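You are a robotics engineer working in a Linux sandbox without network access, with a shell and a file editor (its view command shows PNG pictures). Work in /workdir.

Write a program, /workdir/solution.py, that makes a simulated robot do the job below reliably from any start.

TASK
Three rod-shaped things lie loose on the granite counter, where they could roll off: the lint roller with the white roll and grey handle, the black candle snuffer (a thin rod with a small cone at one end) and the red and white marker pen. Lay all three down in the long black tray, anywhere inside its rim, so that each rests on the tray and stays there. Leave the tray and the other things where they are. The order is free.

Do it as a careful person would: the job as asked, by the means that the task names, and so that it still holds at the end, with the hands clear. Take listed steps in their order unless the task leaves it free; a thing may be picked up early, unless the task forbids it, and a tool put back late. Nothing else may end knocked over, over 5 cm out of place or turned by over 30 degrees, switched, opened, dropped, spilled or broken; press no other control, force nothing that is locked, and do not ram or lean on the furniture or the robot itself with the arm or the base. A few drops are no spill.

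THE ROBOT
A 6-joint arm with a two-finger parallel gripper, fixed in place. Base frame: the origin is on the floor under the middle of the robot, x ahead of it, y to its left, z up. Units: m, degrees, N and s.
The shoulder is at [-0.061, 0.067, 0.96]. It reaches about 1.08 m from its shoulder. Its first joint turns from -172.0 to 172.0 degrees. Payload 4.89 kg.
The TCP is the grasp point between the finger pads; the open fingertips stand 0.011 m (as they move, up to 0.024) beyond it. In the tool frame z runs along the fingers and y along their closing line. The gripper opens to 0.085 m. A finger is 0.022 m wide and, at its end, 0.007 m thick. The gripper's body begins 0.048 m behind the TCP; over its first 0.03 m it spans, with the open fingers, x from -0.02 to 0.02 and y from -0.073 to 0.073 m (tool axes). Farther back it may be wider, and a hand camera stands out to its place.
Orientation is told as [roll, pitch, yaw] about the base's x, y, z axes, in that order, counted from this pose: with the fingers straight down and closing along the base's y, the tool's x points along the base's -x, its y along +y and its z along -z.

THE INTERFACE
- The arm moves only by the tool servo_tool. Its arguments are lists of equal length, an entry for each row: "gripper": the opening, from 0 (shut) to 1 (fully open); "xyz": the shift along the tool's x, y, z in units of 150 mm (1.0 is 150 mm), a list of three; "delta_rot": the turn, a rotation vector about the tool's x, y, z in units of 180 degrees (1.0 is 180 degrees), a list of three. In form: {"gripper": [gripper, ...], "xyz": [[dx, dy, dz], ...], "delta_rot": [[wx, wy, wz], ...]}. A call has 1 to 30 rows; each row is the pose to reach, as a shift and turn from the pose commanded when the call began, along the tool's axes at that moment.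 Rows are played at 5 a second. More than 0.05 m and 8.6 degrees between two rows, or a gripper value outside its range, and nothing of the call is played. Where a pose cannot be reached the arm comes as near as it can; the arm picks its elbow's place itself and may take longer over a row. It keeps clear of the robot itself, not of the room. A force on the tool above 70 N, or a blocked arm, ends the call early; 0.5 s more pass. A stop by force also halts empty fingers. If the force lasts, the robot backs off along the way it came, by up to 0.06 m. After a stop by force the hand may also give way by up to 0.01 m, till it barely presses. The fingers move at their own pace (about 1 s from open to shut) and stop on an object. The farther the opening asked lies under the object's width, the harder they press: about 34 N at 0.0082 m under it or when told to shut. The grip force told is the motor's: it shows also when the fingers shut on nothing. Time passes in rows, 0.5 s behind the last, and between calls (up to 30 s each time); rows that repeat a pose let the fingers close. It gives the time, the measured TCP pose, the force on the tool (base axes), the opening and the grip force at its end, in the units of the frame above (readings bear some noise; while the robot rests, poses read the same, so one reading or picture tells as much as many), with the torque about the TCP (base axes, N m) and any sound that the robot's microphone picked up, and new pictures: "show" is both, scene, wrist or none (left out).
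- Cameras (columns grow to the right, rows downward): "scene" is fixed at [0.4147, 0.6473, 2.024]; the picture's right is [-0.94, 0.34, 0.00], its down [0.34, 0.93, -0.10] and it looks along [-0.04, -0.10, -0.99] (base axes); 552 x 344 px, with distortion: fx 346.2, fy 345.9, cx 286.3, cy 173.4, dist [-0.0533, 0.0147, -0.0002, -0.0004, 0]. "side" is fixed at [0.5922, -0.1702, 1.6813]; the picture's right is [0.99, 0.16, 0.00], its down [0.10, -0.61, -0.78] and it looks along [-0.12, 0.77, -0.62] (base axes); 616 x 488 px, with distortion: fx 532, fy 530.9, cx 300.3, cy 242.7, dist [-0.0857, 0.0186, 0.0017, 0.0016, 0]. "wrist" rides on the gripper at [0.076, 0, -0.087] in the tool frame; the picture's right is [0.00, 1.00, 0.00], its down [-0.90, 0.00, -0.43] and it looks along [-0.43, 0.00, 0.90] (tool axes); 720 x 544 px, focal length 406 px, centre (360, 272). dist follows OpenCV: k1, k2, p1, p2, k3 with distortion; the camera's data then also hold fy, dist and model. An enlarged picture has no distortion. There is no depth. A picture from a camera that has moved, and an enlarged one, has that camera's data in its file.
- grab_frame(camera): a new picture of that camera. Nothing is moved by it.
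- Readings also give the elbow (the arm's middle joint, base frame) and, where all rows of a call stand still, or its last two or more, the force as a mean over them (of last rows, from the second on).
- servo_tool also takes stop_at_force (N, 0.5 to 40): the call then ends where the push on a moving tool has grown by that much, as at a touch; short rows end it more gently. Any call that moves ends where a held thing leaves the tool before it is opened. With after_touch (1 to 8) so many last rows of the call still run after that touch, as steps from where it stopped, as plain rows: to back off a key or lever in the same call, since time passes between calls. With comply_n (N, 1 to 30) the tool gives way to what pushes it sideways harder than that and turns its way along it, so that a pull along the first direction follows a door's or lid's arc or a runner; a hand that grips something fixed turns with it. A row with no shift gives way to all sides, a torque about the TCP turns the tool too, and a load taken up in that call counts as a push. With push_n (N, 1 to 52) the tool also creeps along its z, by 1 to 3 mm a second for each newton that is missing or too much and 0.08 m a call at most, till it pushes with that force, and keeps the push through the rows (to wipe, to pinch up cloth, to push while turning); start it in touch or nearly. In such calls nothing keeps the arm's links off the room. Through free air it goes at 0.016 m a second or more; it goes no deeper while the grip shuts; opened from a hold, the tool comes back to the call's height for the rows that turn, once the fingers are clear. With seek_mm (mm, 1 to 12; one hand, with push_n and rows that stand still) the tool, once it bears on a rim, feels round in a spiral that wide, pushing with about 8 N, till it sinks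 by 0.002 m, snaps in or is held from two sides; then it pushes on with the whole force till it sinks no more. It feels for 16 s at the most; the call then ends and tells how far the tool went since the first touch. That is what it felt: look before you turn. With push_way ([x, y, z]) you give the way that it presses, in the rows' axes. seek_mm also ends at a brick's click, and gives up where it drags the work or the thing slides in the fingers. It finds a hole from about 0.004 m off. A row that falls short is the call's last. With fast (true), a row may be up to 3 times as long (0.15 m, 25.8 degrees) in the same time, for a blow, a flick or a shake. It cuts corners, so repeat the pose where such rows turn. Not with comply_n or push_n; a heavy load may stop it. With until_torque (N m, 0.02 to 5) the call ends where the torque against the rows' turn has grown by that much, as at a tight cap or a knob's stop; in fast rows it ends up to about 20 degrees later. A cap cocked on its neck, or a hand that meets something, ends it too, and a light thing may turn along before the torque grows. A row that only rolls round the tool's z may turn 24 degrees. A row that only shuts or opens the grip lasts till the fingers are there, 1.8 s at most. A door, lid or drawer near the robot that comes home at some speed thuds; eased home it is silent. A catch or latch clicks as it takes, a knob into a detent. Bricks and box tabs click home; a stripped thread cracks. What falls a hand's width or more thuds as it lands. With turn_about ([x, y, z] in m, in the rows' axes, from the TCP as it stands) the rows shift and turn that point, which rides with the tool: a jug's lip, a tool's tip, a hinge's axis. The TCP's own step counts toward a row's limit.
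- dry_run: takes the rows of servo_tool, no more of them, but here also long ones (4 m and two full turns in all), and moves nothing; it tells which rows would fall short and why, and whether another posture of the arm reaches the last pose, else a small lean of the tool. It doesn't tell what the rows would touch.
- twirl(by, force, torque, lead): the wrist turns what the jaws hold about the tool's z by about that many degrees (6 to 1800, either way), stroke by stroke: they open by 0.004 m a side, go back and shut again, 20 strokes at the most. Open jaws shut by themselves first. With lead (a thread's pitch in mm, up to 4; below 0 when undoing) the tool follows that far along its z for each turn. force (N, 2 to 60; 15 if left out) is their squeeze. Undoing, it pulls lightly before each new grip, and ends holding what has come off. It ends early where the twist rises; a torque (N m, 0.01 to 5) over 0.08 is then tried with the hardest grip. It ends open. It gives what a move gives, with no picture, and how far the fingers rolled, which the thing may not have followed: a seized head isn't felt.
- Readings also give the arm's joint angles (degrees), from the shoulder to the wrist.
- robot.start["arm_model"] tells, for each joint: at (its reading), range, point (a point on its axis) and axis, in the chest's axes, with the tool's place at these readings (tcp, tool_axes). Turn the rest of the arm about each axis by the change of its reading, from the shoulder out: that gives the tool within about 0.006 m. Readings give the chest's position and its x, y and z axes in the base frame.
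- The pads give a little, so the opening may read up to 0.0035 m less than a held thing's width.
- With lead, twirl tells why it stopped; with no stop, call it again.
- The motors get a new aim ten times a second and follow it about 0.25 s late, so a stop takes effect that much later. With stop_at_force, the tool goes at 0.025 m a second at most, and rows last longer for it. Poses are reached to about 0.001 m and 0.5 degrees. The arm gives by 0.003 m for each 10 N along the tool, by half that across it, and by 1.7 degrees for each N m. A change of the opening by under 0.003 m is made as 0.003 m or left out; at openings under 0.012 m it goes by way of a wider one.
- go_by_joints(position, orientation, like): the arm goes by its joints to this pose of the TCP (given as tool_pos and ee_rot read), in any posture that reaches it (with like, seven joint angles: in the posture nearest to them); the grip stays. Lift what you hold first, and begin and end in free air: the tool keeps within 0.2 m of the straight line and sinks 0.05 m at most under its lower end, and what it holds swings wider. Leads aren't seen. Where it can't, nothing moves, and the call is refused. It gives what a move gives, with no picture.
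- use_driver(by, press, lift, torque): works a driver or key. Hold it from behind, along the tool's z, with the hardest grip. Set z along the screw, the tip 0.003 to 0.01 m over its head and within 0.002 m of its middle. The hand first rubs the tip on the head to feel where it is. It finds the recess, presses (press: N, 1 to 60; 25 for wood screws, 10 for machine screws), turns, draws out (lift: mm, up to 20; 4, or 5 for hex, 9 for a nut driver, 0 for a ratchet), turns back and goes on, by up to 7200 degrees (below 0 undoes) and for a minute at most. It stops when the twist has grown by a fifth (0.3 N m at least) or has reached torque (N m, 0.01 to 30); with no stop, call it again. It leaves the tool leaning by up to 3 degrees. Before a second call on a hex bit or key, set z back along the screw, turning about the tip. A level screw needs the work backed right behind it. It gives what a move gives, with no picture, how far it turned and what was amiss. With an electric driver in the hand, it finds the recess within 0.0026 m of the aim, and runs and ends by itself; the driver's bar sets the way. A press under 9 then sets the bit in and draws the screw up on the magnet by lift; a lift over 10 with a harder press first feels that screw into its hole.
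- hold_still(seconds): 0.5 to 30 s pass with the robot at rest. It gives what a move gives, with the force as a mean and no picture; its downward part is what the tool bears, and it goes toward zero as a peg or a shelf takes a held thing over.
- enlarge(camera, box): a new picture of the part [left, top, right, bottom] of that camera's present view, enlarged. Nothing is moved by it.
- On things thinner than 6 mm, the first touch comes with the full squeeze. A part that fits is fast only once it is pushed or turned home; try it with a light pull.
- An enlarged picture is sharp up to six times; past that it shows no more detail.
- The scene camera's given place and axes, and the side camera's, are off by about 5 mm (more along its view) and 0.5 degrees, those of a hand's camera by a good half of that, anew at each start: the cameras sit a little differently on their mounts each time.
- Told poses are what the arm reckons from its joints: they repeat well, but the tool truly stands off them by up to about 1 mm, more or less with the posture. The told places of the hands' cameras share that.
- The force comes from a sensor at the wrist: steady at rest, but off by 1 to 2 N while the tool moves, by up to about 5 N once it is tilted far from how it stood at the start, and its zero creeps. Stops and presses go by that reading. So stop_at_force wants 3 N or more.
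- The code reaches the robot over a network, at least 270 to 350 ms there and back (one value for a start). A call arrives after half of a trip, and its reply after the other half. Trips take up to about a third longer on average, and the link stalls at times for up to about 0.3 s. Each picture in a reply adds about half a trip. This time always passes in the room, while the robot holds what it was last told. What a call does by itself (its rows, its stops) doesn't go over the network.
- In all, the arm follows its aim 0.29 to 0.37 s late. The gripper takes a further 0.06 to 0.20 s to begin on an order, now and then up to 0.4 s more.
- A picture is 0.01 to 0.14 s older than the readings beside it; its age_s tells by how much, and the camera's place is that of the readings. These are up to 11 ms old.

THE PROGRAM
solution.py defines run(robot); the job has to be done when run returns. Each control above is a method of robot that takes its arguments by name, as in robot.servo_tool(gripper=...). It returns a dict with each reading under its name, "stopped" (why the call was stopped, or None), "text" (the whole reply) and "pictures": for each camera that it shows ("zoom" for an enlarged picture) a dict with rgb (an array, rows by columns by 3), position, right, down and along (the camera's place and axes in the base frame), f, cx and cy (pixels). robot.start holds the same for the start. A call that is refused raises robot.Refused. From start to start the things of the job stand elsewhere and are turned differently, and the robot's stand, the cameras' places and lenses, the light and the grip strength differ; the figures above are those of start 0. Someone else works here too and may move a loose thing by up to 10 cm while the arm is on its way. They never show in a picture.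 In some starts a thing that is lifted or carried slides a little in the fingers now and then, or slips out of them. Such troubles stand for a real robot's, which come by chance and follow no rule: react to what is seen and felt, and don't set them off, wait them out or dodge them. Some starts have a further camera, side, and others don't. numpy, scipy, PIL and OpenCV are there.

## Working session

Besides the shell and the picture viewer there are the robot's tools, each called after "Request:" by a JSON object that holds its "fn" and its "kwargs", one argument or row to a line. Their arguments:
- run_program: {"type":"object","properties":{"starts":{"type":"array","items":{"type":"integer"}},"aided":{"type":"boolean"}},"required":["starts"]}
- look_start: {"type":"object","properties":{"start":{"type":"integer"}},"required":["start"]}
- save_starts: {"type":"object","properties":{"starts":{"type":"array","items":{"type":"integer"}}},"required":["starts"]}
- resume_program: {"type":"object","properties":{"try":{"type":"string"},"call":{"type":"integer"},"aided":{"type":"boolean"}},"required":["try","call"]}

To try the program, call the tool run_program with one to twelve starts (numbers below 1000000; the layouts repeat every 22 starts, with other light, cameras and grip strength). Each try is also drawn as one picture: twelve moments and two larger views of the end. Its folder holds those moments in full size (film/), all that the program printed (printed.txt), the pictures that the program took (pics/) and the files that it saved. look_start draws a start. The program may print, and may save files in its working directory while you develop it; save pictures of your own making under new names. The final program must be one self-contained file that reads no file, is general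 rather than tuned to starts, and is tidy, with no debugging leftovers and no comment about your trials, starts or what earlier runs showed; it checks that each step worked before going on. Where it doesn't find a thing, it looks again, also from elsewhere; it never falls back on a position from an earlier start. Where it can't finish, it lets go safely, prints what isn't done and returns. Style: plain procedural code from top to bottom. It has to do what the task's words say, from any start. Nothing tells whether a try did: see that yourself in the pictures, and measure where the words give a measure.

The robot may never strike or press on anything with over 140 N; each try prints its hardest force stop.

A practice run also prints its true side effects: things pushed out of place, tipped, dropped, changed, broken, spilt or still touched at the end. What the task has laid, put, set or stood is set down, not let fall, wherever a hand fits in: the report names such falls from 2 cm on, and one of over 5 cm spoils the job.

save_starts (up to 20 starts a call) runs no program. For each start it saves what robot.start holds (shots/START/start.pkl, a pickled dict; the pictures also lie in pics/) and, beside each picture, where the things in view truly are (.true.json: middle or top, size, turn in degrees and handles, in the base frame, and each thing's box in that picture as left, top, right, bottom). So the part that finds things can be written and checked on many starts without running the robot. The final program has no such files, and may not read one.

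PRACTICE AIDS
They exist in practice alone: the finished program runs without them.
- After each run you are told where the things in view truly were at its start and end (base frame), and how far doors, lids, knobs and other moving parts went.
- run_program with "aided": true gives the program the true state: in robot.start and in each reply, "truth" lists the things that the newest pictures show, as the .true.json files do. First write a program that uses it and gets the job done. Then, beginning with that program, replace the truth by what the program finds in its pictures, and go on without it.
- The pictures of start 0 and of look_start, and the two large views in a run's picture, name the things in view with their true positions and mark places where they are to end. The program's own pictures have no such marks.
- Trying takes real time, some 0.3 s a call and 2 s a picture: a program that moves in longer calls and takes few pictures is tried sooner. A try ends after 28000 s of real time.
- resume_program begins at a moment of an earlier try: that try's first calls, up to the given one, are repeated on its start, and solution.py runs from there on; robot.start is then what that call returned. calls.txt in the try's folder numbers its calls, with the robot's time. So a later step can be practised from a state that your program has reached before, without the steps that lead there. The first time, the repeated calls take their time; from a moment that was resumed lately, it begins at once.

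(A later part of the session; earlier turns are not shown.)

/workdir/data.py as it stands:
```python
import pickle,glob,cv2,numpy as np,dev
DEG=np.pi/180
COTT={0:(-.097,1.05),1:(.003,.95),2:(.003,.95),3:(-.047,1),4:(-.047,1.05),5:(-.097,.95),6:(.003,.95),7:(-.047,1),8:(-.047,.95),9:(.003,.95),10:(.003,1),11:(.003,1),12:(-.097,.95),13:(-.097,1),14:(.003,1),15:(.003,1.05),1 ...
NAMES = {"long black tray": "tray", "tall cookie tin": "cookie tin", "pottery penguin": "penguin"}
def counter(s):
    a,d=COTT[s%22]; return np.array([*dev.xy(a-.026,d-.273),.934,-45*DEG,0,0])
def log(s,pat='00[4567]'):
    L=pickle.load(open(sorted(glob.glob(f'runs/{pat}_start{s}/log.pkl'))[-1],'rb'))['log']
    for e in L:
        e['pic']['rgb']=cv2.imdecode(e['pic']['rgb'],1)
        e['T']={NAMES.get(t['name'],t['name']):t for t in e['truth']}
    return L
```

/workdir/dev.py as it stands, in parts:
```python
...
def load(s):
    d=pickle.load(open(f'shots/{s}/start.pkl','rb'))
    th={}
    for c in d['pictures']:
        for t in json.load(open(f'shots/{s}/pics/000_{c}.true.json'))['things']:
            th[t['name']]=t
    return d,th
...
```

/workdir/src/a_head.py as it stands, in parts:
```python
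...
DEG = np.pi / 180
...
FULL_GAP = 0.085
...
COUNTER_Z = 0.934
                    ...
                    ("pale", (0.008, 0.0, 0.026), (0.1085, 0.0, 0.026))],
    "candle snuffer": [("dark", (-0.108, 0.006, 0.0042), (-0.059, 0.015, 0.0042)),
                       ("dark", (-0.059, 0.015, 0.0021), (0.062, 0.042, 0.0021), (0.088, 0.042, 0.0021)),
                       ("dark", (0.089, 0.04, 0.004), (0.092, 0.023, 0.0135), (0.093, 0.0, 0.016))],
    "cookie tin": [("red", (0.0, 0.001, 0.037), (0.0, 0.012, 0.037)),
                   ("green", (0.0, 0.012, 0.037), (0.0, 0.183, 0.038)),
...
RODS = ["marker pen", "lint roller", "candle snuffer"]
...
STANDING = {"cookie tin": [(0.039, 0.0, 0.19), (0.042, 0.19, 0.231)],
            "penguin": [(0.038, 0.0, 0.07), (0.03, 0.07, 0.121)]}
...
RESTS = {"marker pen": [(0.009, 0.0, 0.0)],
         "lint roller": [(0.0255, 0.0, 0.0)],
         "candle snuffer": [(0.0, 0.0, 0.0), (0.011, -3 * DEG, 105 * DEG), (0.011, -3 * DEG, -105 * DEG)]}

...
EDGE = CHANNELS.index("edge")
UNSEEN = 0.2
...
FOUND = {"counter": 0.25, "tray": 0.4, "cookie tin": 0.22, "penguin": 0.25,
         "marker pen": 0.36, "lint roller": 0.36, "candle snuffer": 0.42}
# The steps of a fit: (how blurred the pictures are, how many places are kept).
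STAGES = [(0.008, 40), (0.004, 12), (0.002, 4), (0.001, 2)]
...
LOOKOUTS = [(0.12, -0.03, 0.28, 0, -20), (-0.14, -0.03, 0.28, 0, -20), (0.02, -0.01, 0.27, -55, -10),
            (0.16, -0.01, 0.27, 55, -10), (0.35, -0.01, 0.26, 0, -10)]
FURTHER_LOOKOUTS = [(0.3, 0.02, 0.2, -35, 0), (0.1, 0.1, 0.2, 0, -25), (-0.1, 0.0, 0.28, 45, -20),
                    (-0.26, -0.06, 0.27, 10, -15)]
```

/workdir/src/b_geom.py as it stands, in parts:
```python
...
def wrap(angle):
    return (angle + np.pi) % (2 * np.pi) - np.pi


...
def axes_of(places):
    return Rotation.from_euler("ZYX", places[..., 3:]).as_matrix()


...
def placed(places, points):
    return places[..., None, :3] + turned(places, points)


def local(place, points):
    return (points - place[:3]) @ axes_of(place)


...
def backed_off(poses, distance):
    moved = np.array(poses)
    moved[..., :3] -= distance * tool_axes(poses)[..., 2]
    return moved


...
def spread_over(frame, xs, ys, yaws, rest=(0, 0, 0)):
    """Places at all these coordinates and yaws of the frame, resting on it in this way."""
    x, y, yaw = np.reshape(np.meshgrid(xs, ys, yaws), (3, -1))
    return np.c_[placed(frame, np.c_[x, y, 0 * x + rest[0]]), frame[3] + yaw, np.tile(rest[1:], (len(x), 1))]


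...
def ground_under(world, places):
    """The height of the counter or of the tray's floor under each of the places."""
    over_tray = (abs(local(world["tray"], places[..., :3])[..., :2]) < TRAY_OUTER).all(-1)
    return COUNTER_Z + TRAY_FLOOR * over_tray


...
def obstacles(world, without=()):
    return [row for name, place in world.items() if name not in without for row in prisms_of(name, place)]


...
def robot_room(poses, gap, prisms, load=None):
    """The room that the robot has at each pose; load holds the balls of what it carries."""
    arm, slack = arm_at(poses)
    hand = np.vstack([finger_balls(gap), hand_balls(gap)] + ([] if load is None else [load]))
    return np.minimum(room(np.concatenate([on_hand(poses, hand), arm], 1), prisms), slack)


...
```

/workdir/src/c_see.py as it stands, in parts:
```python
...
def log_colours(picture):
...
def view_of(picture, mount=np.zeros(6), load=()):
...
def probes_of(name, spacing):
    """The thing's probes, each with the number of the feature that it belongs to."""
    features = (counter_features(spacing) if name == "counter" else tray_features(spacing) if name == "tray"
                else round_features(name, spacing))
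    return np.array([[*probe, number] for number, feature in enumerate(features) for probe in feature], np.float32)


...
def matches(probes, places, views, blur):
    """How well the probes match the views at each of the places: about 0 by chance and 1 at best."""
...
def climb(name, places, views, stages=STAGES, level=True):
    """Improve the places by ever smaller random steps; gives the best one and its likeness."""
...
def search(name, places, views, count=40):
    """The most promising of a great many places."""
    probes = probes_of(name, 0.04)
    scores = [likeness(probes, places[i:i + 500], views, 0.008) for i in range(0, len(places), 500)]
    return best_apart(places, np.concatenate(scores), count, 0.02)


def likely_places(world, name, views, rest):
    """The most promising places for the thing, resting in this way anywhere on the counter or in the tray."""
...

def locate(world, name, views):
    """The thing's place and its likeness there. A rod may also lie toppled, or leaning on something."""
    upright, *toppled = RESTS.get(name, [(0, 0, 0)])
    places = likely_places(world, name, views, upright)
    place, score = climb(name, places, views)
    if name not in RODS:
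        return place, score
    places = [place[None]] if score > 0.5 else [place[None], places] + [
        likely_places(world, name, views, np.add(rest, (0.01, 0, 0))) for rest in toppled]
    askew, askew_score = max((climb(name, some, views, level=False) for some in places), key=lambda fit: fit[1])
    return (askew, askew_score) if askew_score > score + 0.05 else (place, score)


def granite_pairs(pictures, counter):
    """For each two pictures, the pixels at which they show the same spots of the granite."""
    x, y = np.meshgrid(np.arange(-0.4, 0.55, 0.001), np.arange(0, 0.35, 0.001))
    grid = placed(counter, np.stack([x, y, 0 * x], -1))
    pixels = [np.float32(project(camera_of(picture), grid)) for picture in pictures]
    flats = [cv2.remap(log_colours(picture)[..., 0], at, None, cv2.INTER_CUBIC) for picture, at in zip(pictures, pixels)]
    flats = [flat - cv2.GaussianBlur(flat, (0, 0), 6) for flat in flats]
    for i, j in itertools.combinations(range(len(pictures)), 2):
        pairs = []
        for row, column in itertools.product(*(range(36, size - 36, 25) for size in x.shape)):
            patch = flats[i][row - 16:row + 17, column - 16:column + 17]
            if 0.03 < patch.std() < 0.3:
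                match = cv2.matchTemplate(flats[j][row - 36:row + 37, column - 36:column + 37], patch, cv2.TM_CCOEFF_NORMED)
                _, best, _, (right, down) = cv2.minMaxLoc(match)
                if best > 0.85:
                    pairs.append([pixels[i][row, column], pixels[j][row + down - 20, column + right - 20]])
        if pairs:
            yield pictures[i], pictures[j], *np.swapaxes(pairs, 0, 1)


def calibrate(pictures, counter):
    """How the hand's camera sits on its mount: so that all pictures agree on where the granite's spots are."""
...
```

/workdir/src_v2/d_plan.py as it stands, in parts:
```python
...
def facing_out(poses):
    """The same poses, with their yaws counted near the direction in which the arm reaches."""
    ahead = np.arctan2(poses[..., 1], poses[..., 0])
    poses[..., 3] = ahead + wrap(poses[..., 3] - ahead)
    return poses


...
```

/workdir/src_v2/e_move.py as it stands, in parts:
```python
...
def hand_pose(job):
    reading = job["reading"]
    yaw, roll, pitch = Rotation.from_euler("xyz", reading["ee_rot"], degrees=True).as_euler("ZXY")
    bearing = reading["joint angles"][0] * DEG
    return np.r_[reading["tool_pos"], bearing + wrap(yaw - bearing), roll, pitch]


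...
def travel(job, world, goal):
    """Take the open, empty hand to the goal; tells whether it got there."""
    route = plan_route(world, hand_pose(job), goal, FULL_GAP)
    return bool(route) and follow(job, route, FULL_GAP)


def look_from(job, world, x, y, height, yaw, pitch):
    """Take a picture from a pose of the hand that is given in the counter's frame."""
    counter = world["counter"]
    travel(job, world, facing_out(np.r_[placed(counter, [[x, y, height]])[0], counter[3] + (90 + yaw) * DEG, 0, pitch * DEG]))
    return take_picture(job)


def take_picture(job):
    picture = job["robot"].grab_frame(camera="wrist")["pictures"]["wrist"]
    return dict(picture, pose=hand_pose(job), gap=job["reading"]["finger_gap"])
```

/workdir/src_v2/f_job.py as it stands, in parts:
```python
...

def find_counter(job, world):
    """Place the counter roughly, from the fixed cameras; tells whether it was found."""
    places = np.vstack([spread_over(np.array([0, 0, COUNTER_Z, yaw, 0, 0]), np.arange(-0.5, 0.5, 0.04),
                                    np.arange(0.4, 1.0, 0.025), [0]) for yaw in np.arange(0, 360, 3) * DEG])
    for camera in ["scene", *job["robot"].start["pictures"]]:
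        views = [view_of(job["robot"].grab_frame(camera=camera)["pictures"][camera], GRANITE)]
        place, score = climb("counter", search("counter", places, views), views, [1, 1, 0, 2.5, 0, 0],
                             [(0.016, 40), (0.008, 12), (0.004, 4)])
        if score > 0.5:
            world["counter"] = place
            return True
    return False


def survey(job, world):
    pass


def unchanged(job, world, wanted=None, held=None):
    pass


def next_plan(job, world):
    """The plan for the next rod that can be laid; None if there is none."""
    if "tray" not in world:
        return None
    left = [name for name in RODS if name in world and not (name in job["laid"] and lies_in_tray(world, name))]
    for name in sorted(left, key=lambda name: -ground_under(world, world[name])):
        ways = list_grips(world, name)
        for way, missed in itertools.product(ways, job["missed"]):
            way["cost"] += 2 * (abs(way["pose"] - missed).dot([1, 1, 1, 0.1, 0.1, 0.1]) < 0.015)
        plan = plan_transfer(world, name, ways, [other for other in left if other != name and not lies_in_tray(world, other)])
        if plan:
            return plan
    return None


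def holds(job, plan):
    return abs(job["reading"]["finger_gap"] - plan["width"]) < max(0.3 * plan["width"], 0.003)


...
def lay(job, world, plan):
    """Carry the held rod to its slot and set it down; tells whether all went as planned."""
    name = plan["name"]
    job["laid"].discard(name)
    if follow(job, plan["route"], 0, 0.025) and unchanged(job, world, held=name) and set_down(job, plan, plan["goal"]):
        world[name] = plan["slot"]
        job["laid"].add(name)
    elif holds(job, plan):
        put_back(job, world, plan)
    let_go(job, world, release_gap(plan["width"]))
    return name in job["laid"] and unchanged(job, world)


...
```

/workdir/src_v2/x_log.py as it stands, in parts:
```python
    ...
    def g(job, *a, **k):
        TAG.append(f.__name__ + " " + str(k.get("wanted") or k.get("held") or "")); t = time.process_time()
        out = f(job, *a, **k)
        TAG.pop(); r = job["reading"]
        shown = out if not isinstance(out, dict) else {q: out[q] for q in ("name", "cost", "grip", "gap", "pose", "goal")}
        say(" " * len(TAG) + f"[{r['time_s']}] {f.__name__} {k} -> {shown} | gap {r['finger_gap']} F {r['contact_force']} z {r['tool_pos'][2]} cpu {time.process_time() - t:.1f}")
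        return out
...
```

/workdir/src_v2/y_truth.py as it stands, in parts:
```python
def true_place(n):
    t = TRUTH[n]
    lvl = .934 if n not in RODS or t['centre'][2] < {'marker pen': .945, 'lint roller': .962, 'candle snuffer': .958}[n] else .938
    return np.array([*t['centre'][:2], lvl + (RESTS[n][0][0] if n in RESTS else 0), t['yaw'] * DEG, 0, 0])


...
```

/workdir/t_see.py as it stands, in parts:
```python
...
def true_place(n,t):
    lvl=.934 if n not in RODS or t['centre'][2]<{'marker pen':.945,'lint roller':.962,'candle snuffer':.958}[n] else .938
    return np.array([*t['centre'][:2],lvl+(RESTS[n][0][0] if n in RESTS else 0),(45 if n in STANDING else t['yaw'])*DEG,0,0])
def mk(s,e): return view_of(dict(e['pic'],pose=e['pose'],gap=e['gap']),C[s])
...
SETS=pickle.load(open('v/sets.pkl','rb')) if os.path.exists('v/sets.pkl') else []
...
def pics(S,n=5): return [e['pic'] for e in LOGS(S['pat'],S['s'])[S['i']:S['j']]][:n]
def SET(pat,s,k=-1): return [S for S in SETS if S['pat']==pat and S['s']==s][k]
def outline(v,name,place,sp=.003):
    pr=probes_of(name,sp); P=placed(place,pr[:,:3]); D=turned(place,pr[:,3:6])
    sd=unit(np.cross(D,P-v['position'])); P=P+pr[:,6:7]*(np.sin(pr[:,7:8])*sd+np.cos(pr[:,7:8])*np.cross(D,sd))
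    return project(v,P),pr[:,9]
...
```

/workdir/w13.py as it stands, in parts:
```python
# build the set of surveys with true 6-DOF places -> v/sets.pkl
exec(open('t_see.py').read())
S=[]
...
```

```bash
cd /workdir && export OMP_NUM_THREADS=1 OPENBLAS_NUM_THREADS=1 && python - <<'EOF'
a=open('src/a_head.py').read()
i=a.index('    "candle snuffer": [("dark"'); j=a.index('    "cookie tin": [("red"')
a=a[:i]+'''    "candle snuffer": [("dark", (-0.11, 0.001, 0.0042), (-0.0605, 0.0, 0.0042)),
                       ("dark", (-0.0605, 0.0, 0.0021), (0.0635, 0.0, 0.0021), (0.089, -0.0055, 0.0021)),
                       ("dark", (0.0895, -0.008, 0.004), (0.0885, -0.025, 0.0135), (0.0845, -0.048, 0.016))],
'''+a[j:]
a=a.replace('''[(0.0, 0.0, 0.0), (0.011, -3 * DEG, 105 * DEG), (0.011, -3 * DEG, -105 * DEG)]''','''[(0.028, -12.6 * DEG, 0.0), (0.004, 0.0, 110 * DEG), (0.004, 0.0, -110 * DEG)]''')
open('src/a_head.py','w').write(a)
c=open('src/c_see.py').read()
i=c.index('def locate('); j=c.index('def granite_pairs')
c=c[:i]+'''def locate(world, name, views):
    """The thing's place and its likeness there. A rod may also lie toppled, or lean on something."""
    rests = RESTS.get(name, [(0, 0, 0)])
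    level, level_score = climb(name, likely_places(world, name, views, rests[0]), views)
    if name not in RODS:
        return level, level_score
    fits = [climb(name, level[None], views, level=False)]
    for lift, rest in itertools.product((0.01, 0.022, 0), rests):
        if max(score for _, score in fits) < SURE:
            fits.append(climb(name, likely_places(world, name, views, np.add(rest, (lift, 0, 0))), views, level=False))
    place, score = max(fits, key=lambda fit: fit[1])
    return (place, score) if score > level_score + 0.05 else (level, level_score)


'''+c[j:]
open('src/c_see.py','w').write(c)
a=open('src/a_head.py').read()
a=a.replace('# The steps of a fit','SURE = 0.55\n# The steps of a fit')
open('src/a_head.py','w').write(a)
t=open('t_see.py').read()
t=t.replace("(45 if n in STANDING else t['yaw'])*DEG,0,0])","(45 if n in STANDING else t['yaw'])*DEG,RESTS[n][0][1] if n in RESTS else 0,0])")
open('t_see.py','w').write(t)
y=open('src/y_truth.py').read()
y=y.replace("t['yaw'] * DEG, 0, 0])","t['yaw'] * DEG, RESTS[n][0][1] if n in RESTS else 0, 0])")
open('src/y_truth.py','w').write(y)
EOF
cat > w22.py <<'EOF'
exec(open('t_see.py').read())
def conv(p):
    R=Rotation.from_matrix(axes_of(p))*Rotation.from_euler('y',-12.6*DEG)
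    return np.r_[placed(p,[[0,0,.028]])[0],R.as_euler('ZYX')]
if __name__=='__main__':
    for S in SETS: S['P']['candle snuffer']=conv(S['P']['candle snuffer'])
    pickle.dump(SETS,open('v/sets.pkl','wb'))
EOF
cp v/sets.pkl v/sets_old.pkl; python w22.py
cat > w23.py <<'EOF'
exec(open('t_see.py').read())
import sys
_rng=np.random.default_rng
n='candle snuffer'
for s in map(int,sys.argv[1:]):
    S=SET('008',s); W=dict(S['P']); p=W[n]; V=[view_of(q,S['mount']) for q in pics(S)]
    out=f'{s} {np.r_[(p[2]-.934)*1000,p[4:]/DEG].round()}'
    for seed in range(4):
        np.random.default_rng=lambda _: _rng(seed)
        W['counter']=S['P']['counter']+[.004*seed,.003*seed,0,0,0,0]
        t=time.time(); g,sg=locate(W,n,V)
        E=[[-.1,0,0],[.06,0,0],[.085,0,-.04]]
        out+=f' | {sg:.2f} {(np.linalg.norm(placed(g,E)-placed(p,E),axis=-1)*1000).round().astype(int)} {np.r_[(g[2]-.934)*1000,g[4:]/DEG].round().astype(int)} {time.time()-t:.0f}s'
    print(out,flush=True)
EOF
(python w23.py 0 1 2 3 > v/o1 &  python w23.py 4 5 6 7 > v/o2; wait); cat v/o1 v/o2
```

```text
0 [42.  1. 67.] | 0.60 [6 4 4] [42  5 70] 3s | 0.55 [53  5  3] [ 28 -10  59] 3s | 0.60 [3 4 5] [41  3 66] 3s | 0.59 [74 11  5] [ 12 -19  62] 3s
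1 [ 22.   7. -97.] | 0.59 [ 3 18 13] [  11   12 -122] 10s | 0.68 [3 1 2] [  21    6 -100] 10s | 0.55 [ 3 28 21] [   5   16 -133] 11s | 0.50 [289  31 106] [ 13 -22 -36] 11s
2 [ 33. -11.   1.] | 0.63 [12  4  3] [ 28 -13   0] 1s | 0.64 [13  4  3] [ 28 -13   0] 1s | 0.67 [6 2 3] [34 -9  0] 1s | 0.64 [12  4  3] [ 28 -13   0] 1s
3 [ 25. -10. -63.] | 0.66 [10  3  3] [ 27  -7 -62] 2s | 0.66 [6 2 3] [ 25  -8 -62] 2s | 0.65 [10  3  3] [ 28  -8 -57] 2s | 0.65 [9 4 4] [ 26  -7 -62] 2s
4 [ 41. -20.   3.] | 0.56 [3 4 5] [ 39 -18   5] 2s | 0.55 [3 7 9] [ 38 -17   2] 10s | 0.56 [2 4 4] [ 39 -19  -1] 5s | 0.58 [2 3 4] [ 39 -19   2] 2s
5 [ 32. -13.   0.] | 0.59 [4 1 1] [ 32 -13   0] 1s | 0.59 [4 1 1] [ 32 -13   0] 1s | 0.59 [4 1 0] [ 32 -13   0] 1s | 0.59 [4 1 1] [ 32 -13   0] 2s
6 [19. -4. 76.] | 0.65 [3 1 3] [19 -4 81] 3s | 0.65 [4 0 3] [19 -4 80] 3s | 0.65 [5 1 3] [18 -4 81] 3s | 0.65 [4 1 3] [18 -4 82] 3s
7 [20. -5. 80.] | 0.66 [2 3 2] [19 -4 83] 3s | 0.64 [3 2 2] [21 -5 78] 3s | 0.65 [2 1 2] [21 -5 79] 3s | 0.66 [2 3 2] [19 -4 84] 3s
```

```bash
cd /workdir && export OMP_NUM_THREADS=1 OPENBLAS_NUM_THREADS=1 && python - <<'EOF'
a=open('src/a_head.py').read()
a+='''# The yaws and pitches from which to look at one thing more closely.
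CLOSER_LOOKS = [(80, -10), (30, 10), (0, -30), (-30, 10), (-80, -10)]
'''
open('src/a_head.py','w').write(a)
e=open('src/e_move.py').read()
i=e.index('def look_from')
e=e[:i]+'''def take_picture(job):
    picture = job["robot"].grab_frame(camera="wrist")["pictures"]["wrist"]
    return dict(picture, pose=hand_pose(job), gap=job["reading"]["finger_gap"])


def look_from(job, world, lookouts, back=0.0):
    """Take a picture from each of the lookouts that the hand can get to, keeping this far back from it."""
    counter, spots = world["counter"], np.array(lookouts, float)
    poses = np.c_[placed(counter, spots[:, :3]), counter[3] + (90 + spots[:, 3]) * DEG, 0 * spots[:, 3], spots[:, 4] * DEG]
    poses = backed_off(facing_out(poses), back)
    poses = poses[robot_room(poses, FULL_GAP, obstacles(world)) > 0.008]
    return [take_picture(job) for pose in poses if travel(job, world, pose)]
'''
open('src/e_move.py','w').write(e)
f=open('src/f_job.py').read()
i=f.index('def find_counter'); j=f.index('def next_plan')
f=f[:i]+'''def find_counter(job, world):
    """Place the counter roughly, from the fixed cameras; tells whether it was found."""
    places = np.vstack([spread_over(np.array([0, 0, COUNTER_Z, yaw, 0, 0]), np.arange(-0.5, 0.5, 0.04),
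                                    np.arange(0.4, 1.0, 0.025), [0]) for yaw in np.arange(0, 360, 3) * DEG])
    for camera in ["scene", *job["robot"].start["pictures"]]:
        views = [view_of(job["robot"].grab_frame(camera=camera)["pictures"][camera])]
        place, score = climb("counter", search("counter", places, views), views, [(0.016, 40), *STAGES[:2]])
        if score > FOUND["counter"]:
            world["counter"] = place
            return True
    return False


def survey(job, world):
    """Look over the counter and place all things anew, looking from more sides where that is needed."""
    pictures = look_from(job, world, LOOKOUTS)
    if "mount" not in job:
        job["mount"] = calibrate(pictures, world["counter"])
    views, further = [view_of(picture, job["mount"]) for picture in pictures], None
    shifts = np.arange(-0.04, 0.041, 0.01)
    world["counter"], _ = climb("counter", spread_over(world["counter"], shifts, shifts, np.arange(-2, 3) * DEG), views)
    for name in [*STANDING, "tray", *RODS]:
        place, score = locate(world, name, views)
        if score < FOUND[name] and further is None:
            further = look_from(job, world, FURTHER_LOOKOUTS)
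            views += [view_of(picture, job["mount"]) for picture in further]
            place, score = locate(world, name, views)
        world[name] = place
        if name in RODS and tuple(place[4:]) != RESTS[name][0][1:]:
            spot = local(world["counter"], place[:3])
            closer = look_from(job, world, [(*spot, *angles) for angles in CLOSER_LOOKS], 0.17)
            world[name], score = locate(world, name, views + [view_of(picture, job["mount"]) for picture in closer])
        if score < FOUND[name]:
            del world[name]


def unchanged(job, world, wanted=None, held=None):
    """Whether a new picture shows the wanted rod at its place, and nothing clearly away from its own."""
    views = [view_of(take_picture(job), job["mount"], held["load"] if held else ())]
    shifts = np.arange(-0.112, 0.113, 0.014)
    for name, place in world.items():
        if name != "counter" and not (held and name == held["name"]):
            yaws = [0] if name in STANDING else np.arange(-40, 41, 10) * DEG
            around = spread_over(place * [1, 1, 1, 1, 0, 0], shifts, shifts, yaws, (0, *place[4:]))
            _, there = climb(name, search(name, around, views), views)
            _, here = climb(name, place[None], views, STAGES[-1:])
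            if there > max(here + 0.12, 0.42) or (name == wanted and here < UNSEEN):
                return False
    return True


'''+f[j:]
f=f.replace('unchanged(job, world, held=name)','unchanged(job, world, held=plan)').replace('return name in job["laid"] and unchanged(job, world)','return name in job["laid"] and unchanged(job, world, wanted=name)')
open('src/f_job.py','w').write(f)
b=open('src/b_geom.py').read()
b=b.replace('''    over_tray = (abs(''','''    over_tray = "tray" in world and (abs(''')
open('src/b_geom.py','w').write(b)
EOF
ls shots | head -50 | tr '\n' ' '; cat > w24.py <<'EOF'
exec(open('t_see.py').read())
import sys,glob
places = np.vstack([spread_over(np.array([0, 0, COUNTER_Z, yaw, 0, 0]), np.arange(-0.5, 0.5, 0.04),
                                    np.arange(0.4, 1.0, 0.025), [0]) for yaw in np.arange(0, 360, 3) * DEG])
for s in map(int,sys.argv[1:]):
    st=pickle.load(open(f'shots/{s}/start.pkl','rb')); c=data.counter(s); out=f'{s}'
    for cam in st['pictures']:
        V=[view_of(st['pictures'][cam])]
        p,sc=climb('counter',search('counter',places,V),V,[(.016,40),*STAGES[:2]])
        far=np.linalg.norm(places[:,:2]-c[:2],axis=1)>.12
        q,sf=climb('counter',search('counter',places[far],V),V,[(.016,40),*STAGES[:2]])
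        out+=f' | {cam} {sc:.2f} {(local(c,p[:3])[:2]*1000).round()} {wrap(p[3]-c[3])/DEG:.1f} ({sf:.2f} {np.linalg.norm(q[:2]-c[:2])*1000:.0f})'
    print(out,flush=True)
EOF
(python w24.py $(seq 0 19) > v/o1 &  python w24.py $(seq 20 39) > v/o2; wait); cat v/o1 v/o2
```

```text
0 1 10 11 12 13 14 15 16 17 18 19 2 20 21 22 23 24 25 26 27 28 29 3 30 31 32 33 34 35 36 37 38 39 4 5 6 7 8 9 0 | scene 0.49 [ 2. 10.] 0.1 (0.30 133) | wrist 0.30 [-59. -27.] -1.3 (0.28 518) | side 0.40 [-6.  2.] -0.1 (0.33 583)
1 | scene 0.43 [ 6. 18.] 0.1 (0.30 565) | wrist 0.34 [  2. -21.] 0.4 (0.32 74) | side 0.40 [-6. -2.] 0.0 (0.32 70)
2 | scene 0.43 [-9. 13.] 0.5 (0.30 570) | wrist 0.30 [ 12. -29.] 2.2 (0.29 276) | side 0.48 [0. 0.] -0.1 (0.31 573)
3 | scene 0.37 [ 2. 16.] -0.4 (0.30 579) | wrist 0.27 [332. -33.] 0.4 (0.27 334) | side 0.43 [-5. 16.] 0.8 (0.35 576)
4 | scene 0.42 [-1.  1.] -0.5 (0.27 502) | wrist 0.27 [-355. -712.] 87.6 (0.27 795) | side 0.41 [-3. -3.] 0.5 (0.32 177)
5 | scene 0.44 [17. 12.] -0.1 (0.38 69) | wrist 0.30 [-13. -24.] -0.1 (0.29 131) | side 0.39 [2. 6.] -1.0 (0.30 105)
6 | scene 0.36 [-2.  4.] -0.4 (0.29 308) | wrist 0.29 [ 7. -9.] -1.8 (0.29 257) | side 0.36 [-11.  14.] -1.5 (0.28 259)
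7 | scene 0.47 [-3. -3.] 0.4 (0.30 557) | wrist 0.27 [-100.  -67.] -6.1 (0.27 828) | side 0.46 [-5. -2.] -0.0 (0.28 599)
8 | scene 0.50 [-3. 11.] 0.8 (0.31 70) | wrist 0.30 [ 74. -32.] 1.0 (0.28 476) | side 0.51 [-3. 13.] 0.3 (0.33 79)
9 | scene 0.43 [-0.  1.] 0.5 (0.30 579) | wrist 0.28 [ -7. -28.] 2.6 (0.28 352) | side 0.44 [ 1. -5.] -0.1 (0.30 550)
10 | scene 0.42 [10.  8.] -1.0 (0.35 264) | wrist 0.30 [-15. -33.] -0.2 (0.30 100) | side 0.49 [-0.  2.] -0.0 (0.31 559)
11 | scene 0.47 [12. -3.] 0.0 (0.32 563) | wrist 0.30 [ -2. -32.] -0.5 (0.30 122) | side 0.33 [38. -2.] 3.0 (0.31 170)
12 | scene 0.39 [-2. -3.] -0.4 (0.31 584) | wrist 0.32 [ -1. -31.] 0.8 (0.32 66) | side 0.29 [-5. 57.] -6.0 (0.28 533)
13 | scene 0.44 [7. 1.] 0.6 (0.29 409) | wrist 0.26 [175. -33.] -1.9 (0.25 263) | side 0.40 [1. 1.] 0.2 (0.31 49)
14 | scene 0.40 [ 1. -3.] -0.1 (0.29 407) | wrist 0.29 [  5. -25.] -1.0 (0.28 117) | side 0.31 [-64.  -4.] -5.1 (0.28 222)
15 | scene 0.42 [-12.  -4.] -0.7 (0.30 571) | wrist 0.28 [267. -43.] -0.7 (0.28 271) | side 0.39 [-14.  16.] -0.5 (0.32 573)
16 | scene 0.44 [ 3. 11.] -0.3 (0.28 568) | wrist 0.27 [-386. -708.] 84.1 (0.27 807) | side 0.46 [0. 1.] -0.1 (0.31 138)
17 | scene 0.36 [ -6. -10.] -0.2 (0.27 566) | wrist 0.29 [ 22. -14.] 0.9 (0.28 125) | side 0.45 [7. 7.] 0.1 (0.30 121)
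18 | scene 0.44 [-16.  12.] -0.4 (0.29 570) | wrist 0.29 [-18. -31.] -0.2 (0.29 131) | side 0.37 [-3.  3.] 0.1 (0.33 56)
19 | scene 0.46 [4. 3.] 1.8 (0.29 573) | wrist 0.32 [  8. -15.] -3.0 (0.30 92) | side 0.40 [-9. -4.] -0.9 (0.37 36)
20 | scene 0.45 [13.  2.] 0.6 (0.30 595) | wrist 0.31 [  2. -17.] 1.4 (0.29 57) | side 0.36 [-13.   3.] -0.5 (0.29 569)
21 | scene 0.43 [8. 6.] -0.4 (0.29 570) | wrist 0.32 [  9. -34.] 0.7 (0.34 63) | side 0.49 [-9. -3.] -0.3 (0.34 584)
22 | scene 0.36 [-5. 24.] -3.8 (0.28 565) | wrist 0.27 [  7. 121.] -27.4 (0.27 783) | side 0.34 [-10.  -3.] 0.1 (0.32 84)
23 | scene 0.40 [-4. 10.] -0.3 (0.28 164) | wrist 0.28 [114. -11.] 1.0 (0.28 114) | side 0.45 [-5.  3.] 0.8 (0.30 129)
24 | scene 0.34 [7. 7.] 0.0 (0.31 165) | wrist 0.28 [-343.  -35.] -1.1 (0.29 357) | side 0.44 [1. 2.] -0.0 (0.27 620)
25 | scene 0.47 [-16.  -2.] -0.8 (0.32 561) | wrist 0.28 [-192.  -34.] -1.2 (0.28 195) | side 0.44 [0. 1.] -0.1 (0.35 587)
26 | scene 0.47 [-13.  -8.] -0.2 (0.30 571) | wrist 0.27 [-19. -76.] -6.8 (0.27 230) | side 0.42 [-8. -2.] 0.3 (0.32 70)
27 | scene 0.50 [-0. -3.] -0.0 (0.33 562) | wrist 0.35 [  2. -25.] 0.1 (0.30 555) | side 0.37 [19. -3.] 2.3 (0.32 148)
28 | scene 0.46 [11.  3.] 0.2 (0.29 568) | wrist 0.29 [-243.  -34.] 1.1 (0.29 246) | side 0.51 [5. 9.] -0.1 (0.33 578)
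29 | scene 0.39 [21.  6.] 0.2 (0.30 129) | wrist 0.27 [-368.  -34.] -4.9 (0.27 369) | side 0.33 [ -7. -10.] -4.9 (0.30 595)
30 | scene 0.41 [-0. 11.] 0.2 (0.29 574) | wrist 0.29 [ 11. -37.] 3.5 (0.28 273) | side 0.50 [-1. -2.] -0.0 (0.32 165)
31 | scene 0.37 [13. 33.] -3.8 (0.28 594) | wrist 0.29 [-13. -43.] 1.8 (0.27 524) | side 0.39 [-7. -7.] 0.3 (0.29 561)
32 | scene 0.38 [-8. -0.] 1.3 (0.29 406) | wrist 0.34 [  8. -30.] 0.6 (0.29 62) | side 0.37 [ 48. -29.] -2.2 (0.37 56)
33 | scene 0.37 [13.  6.] 0.6 (0.26 888) | wrist 0.29 [ 13. -32.] -0.0 (0.28 682) | side 0.38 [-7. -3.] -0.1 (0.28 287)
34 | scene 0.39 [-4. -5.] 0.2 (0.32 582) | wrist 0.28 [126. -36.] 2.2 (0.28 53) | side 0.35 [-8. 14.] -1.4 (0.29 221)
35 | scene 0.41 [17. -2.] -0.5 (0.35 544) | wrist 0.30 [ 29. -50.] -3.3 (0.31 57) | side 0.44 [3. 1.] -0.3 (0.29 623)
36 | scene 0.36 [-13.  12.] -2.3 (0.30 231) | wrist 0.28 [  2. -50.] 4.7 (0.27 62) | side 0.37 [-7. -7.] -0.9 (0.30 200)
37 | scene 0.45 [-3.  1.] -0.4 (0.31 578) | wrist 0.29 [  5. -44.] 1.6 (0.28 700) | side 0.52 [-2. -2.] 0.8 (0.31 569)
38 | scene 0.42 [ 7. 13.] -1.9 (0.30 244) | wrist 0.30 [274. -20.] 1.1 (0.30 275) | side 0.37 [-5. -3.] 0.1 (0.30 585)
39 | scene 0.37 [3. 6.] -0.6 (0.28 581) | wrist 0.35 [  8. -21.] -0.8 (0.33 60) | side 0.51 [-5. -3.] 0.1 (0.34 574)
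```

```bash
cd /workdir && export OMP_NUM_THREADS=1 OPENBLAS_NUM_THREADS=1 && cat > w25.py <<'EOF'
exec(open('t_see.py').read())
F={}
for s in range(0,40,2):
    st=pickle.load(open(f'shots/{s}/start.pkl','rb')); c=data.counter(s)
    for cam in st['pictures']:
        V=[view_of(st['pictures'][cam])]
        p,sc=climb('counter',c[None],V,STAGES[1:2])
        f,se=matches(probes_of('counter',.012),p[None],V,.004)
        F.setdefault(cam,[]).append(np.r_[f/(se+1e-3),se])
for cam in F:
    a=np.array(F[cam]); print(cam); print(np.median(a[:,0],0).round(2)); print(a[:,0].min(0).round(2)); print(np.median(a[:,1],0).round(2))
ims=[]
for s in (22,24,31):
    st=pickle.load(open(f'shots/{s}/start.pkl','rb')); c=data.counter(s); row=[]
    for cam in ('scene','side'):
        pic=st['pictures'][cam]; v=view_of(pic)
        im=cv2.resize((255*((np.exp(log_colours(pic))-10).clip(0,255)[...,::-1]/255)**.6).astype(np.uint8),None,fx=1.5,fy=1.5)
        for q,ch in zip(*outline(v,'counter',c,.006)):
            if abs(q).max()<3000: cv2.circle(im,tuple(np.round(q*1.5).astype(int).tolist()),1,(255,255,0) if ch==EDGE else (255,0,255),-1)
        row.append(cv2.resize(im,(800,560)))
    ims.append(np.hstack(row))
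cv2.imwrite('v/a.png',np.vstack(ims))
EOF
python w25.py
```

```text
scene
[0.54 0.54 0.77 0.79 0.48 0.35 0.46 0.88 0.77 0.2  0.6  0.41 0.73 0.24 0.48 0.6  0.6 ]
[ 0.39  0.34  0.29  0.62  0.37  0.14  0.    0.    0.   -0.08  0.05  0.18  0.12  0.    0.2   0.26  0.1 ]
[1.   1.   1.   1.   1.   1.   1.   0.89 1.   1.   1.   1.   1.   1.   1.   1.   1.  ]
wrist
[0.51 0.65 0.45 0.75 0.48 0.18 0.   0.   0.   0.   0.   0.   0.   0.   0.   0.   0.  ]
[ 0.02  0.23  0.04  0.57  0.25  0.    0.    0.    0.    0.    0.    0.    0.   -0.07  0.    0.    0.  ]
[0.53 0.61 0.61 0.67 0.53 0.47 0.   0.   0.   0.   0.   0.   0.   0.   0.   0.   0.  ]
side
[0.65 0.75 0.75 0.91 0.57 0.36 0.2  0.62 0.73 0.29 0.42 0.72 0.55 0.3  0.51 0.53 0.48]
[ 0.34  0.52  0.4   0.73  0.45  0.25 -0.05  0.    0.   -0.22 -0.41  0.    0.   -0.21  0.24  0.38  0.3 ]
[0.94 0.92 0.92 0.89 0.94 0.97 1.   1.   1.   1.   1.   1.   1.   1.   1.   1.   1.  ]
```

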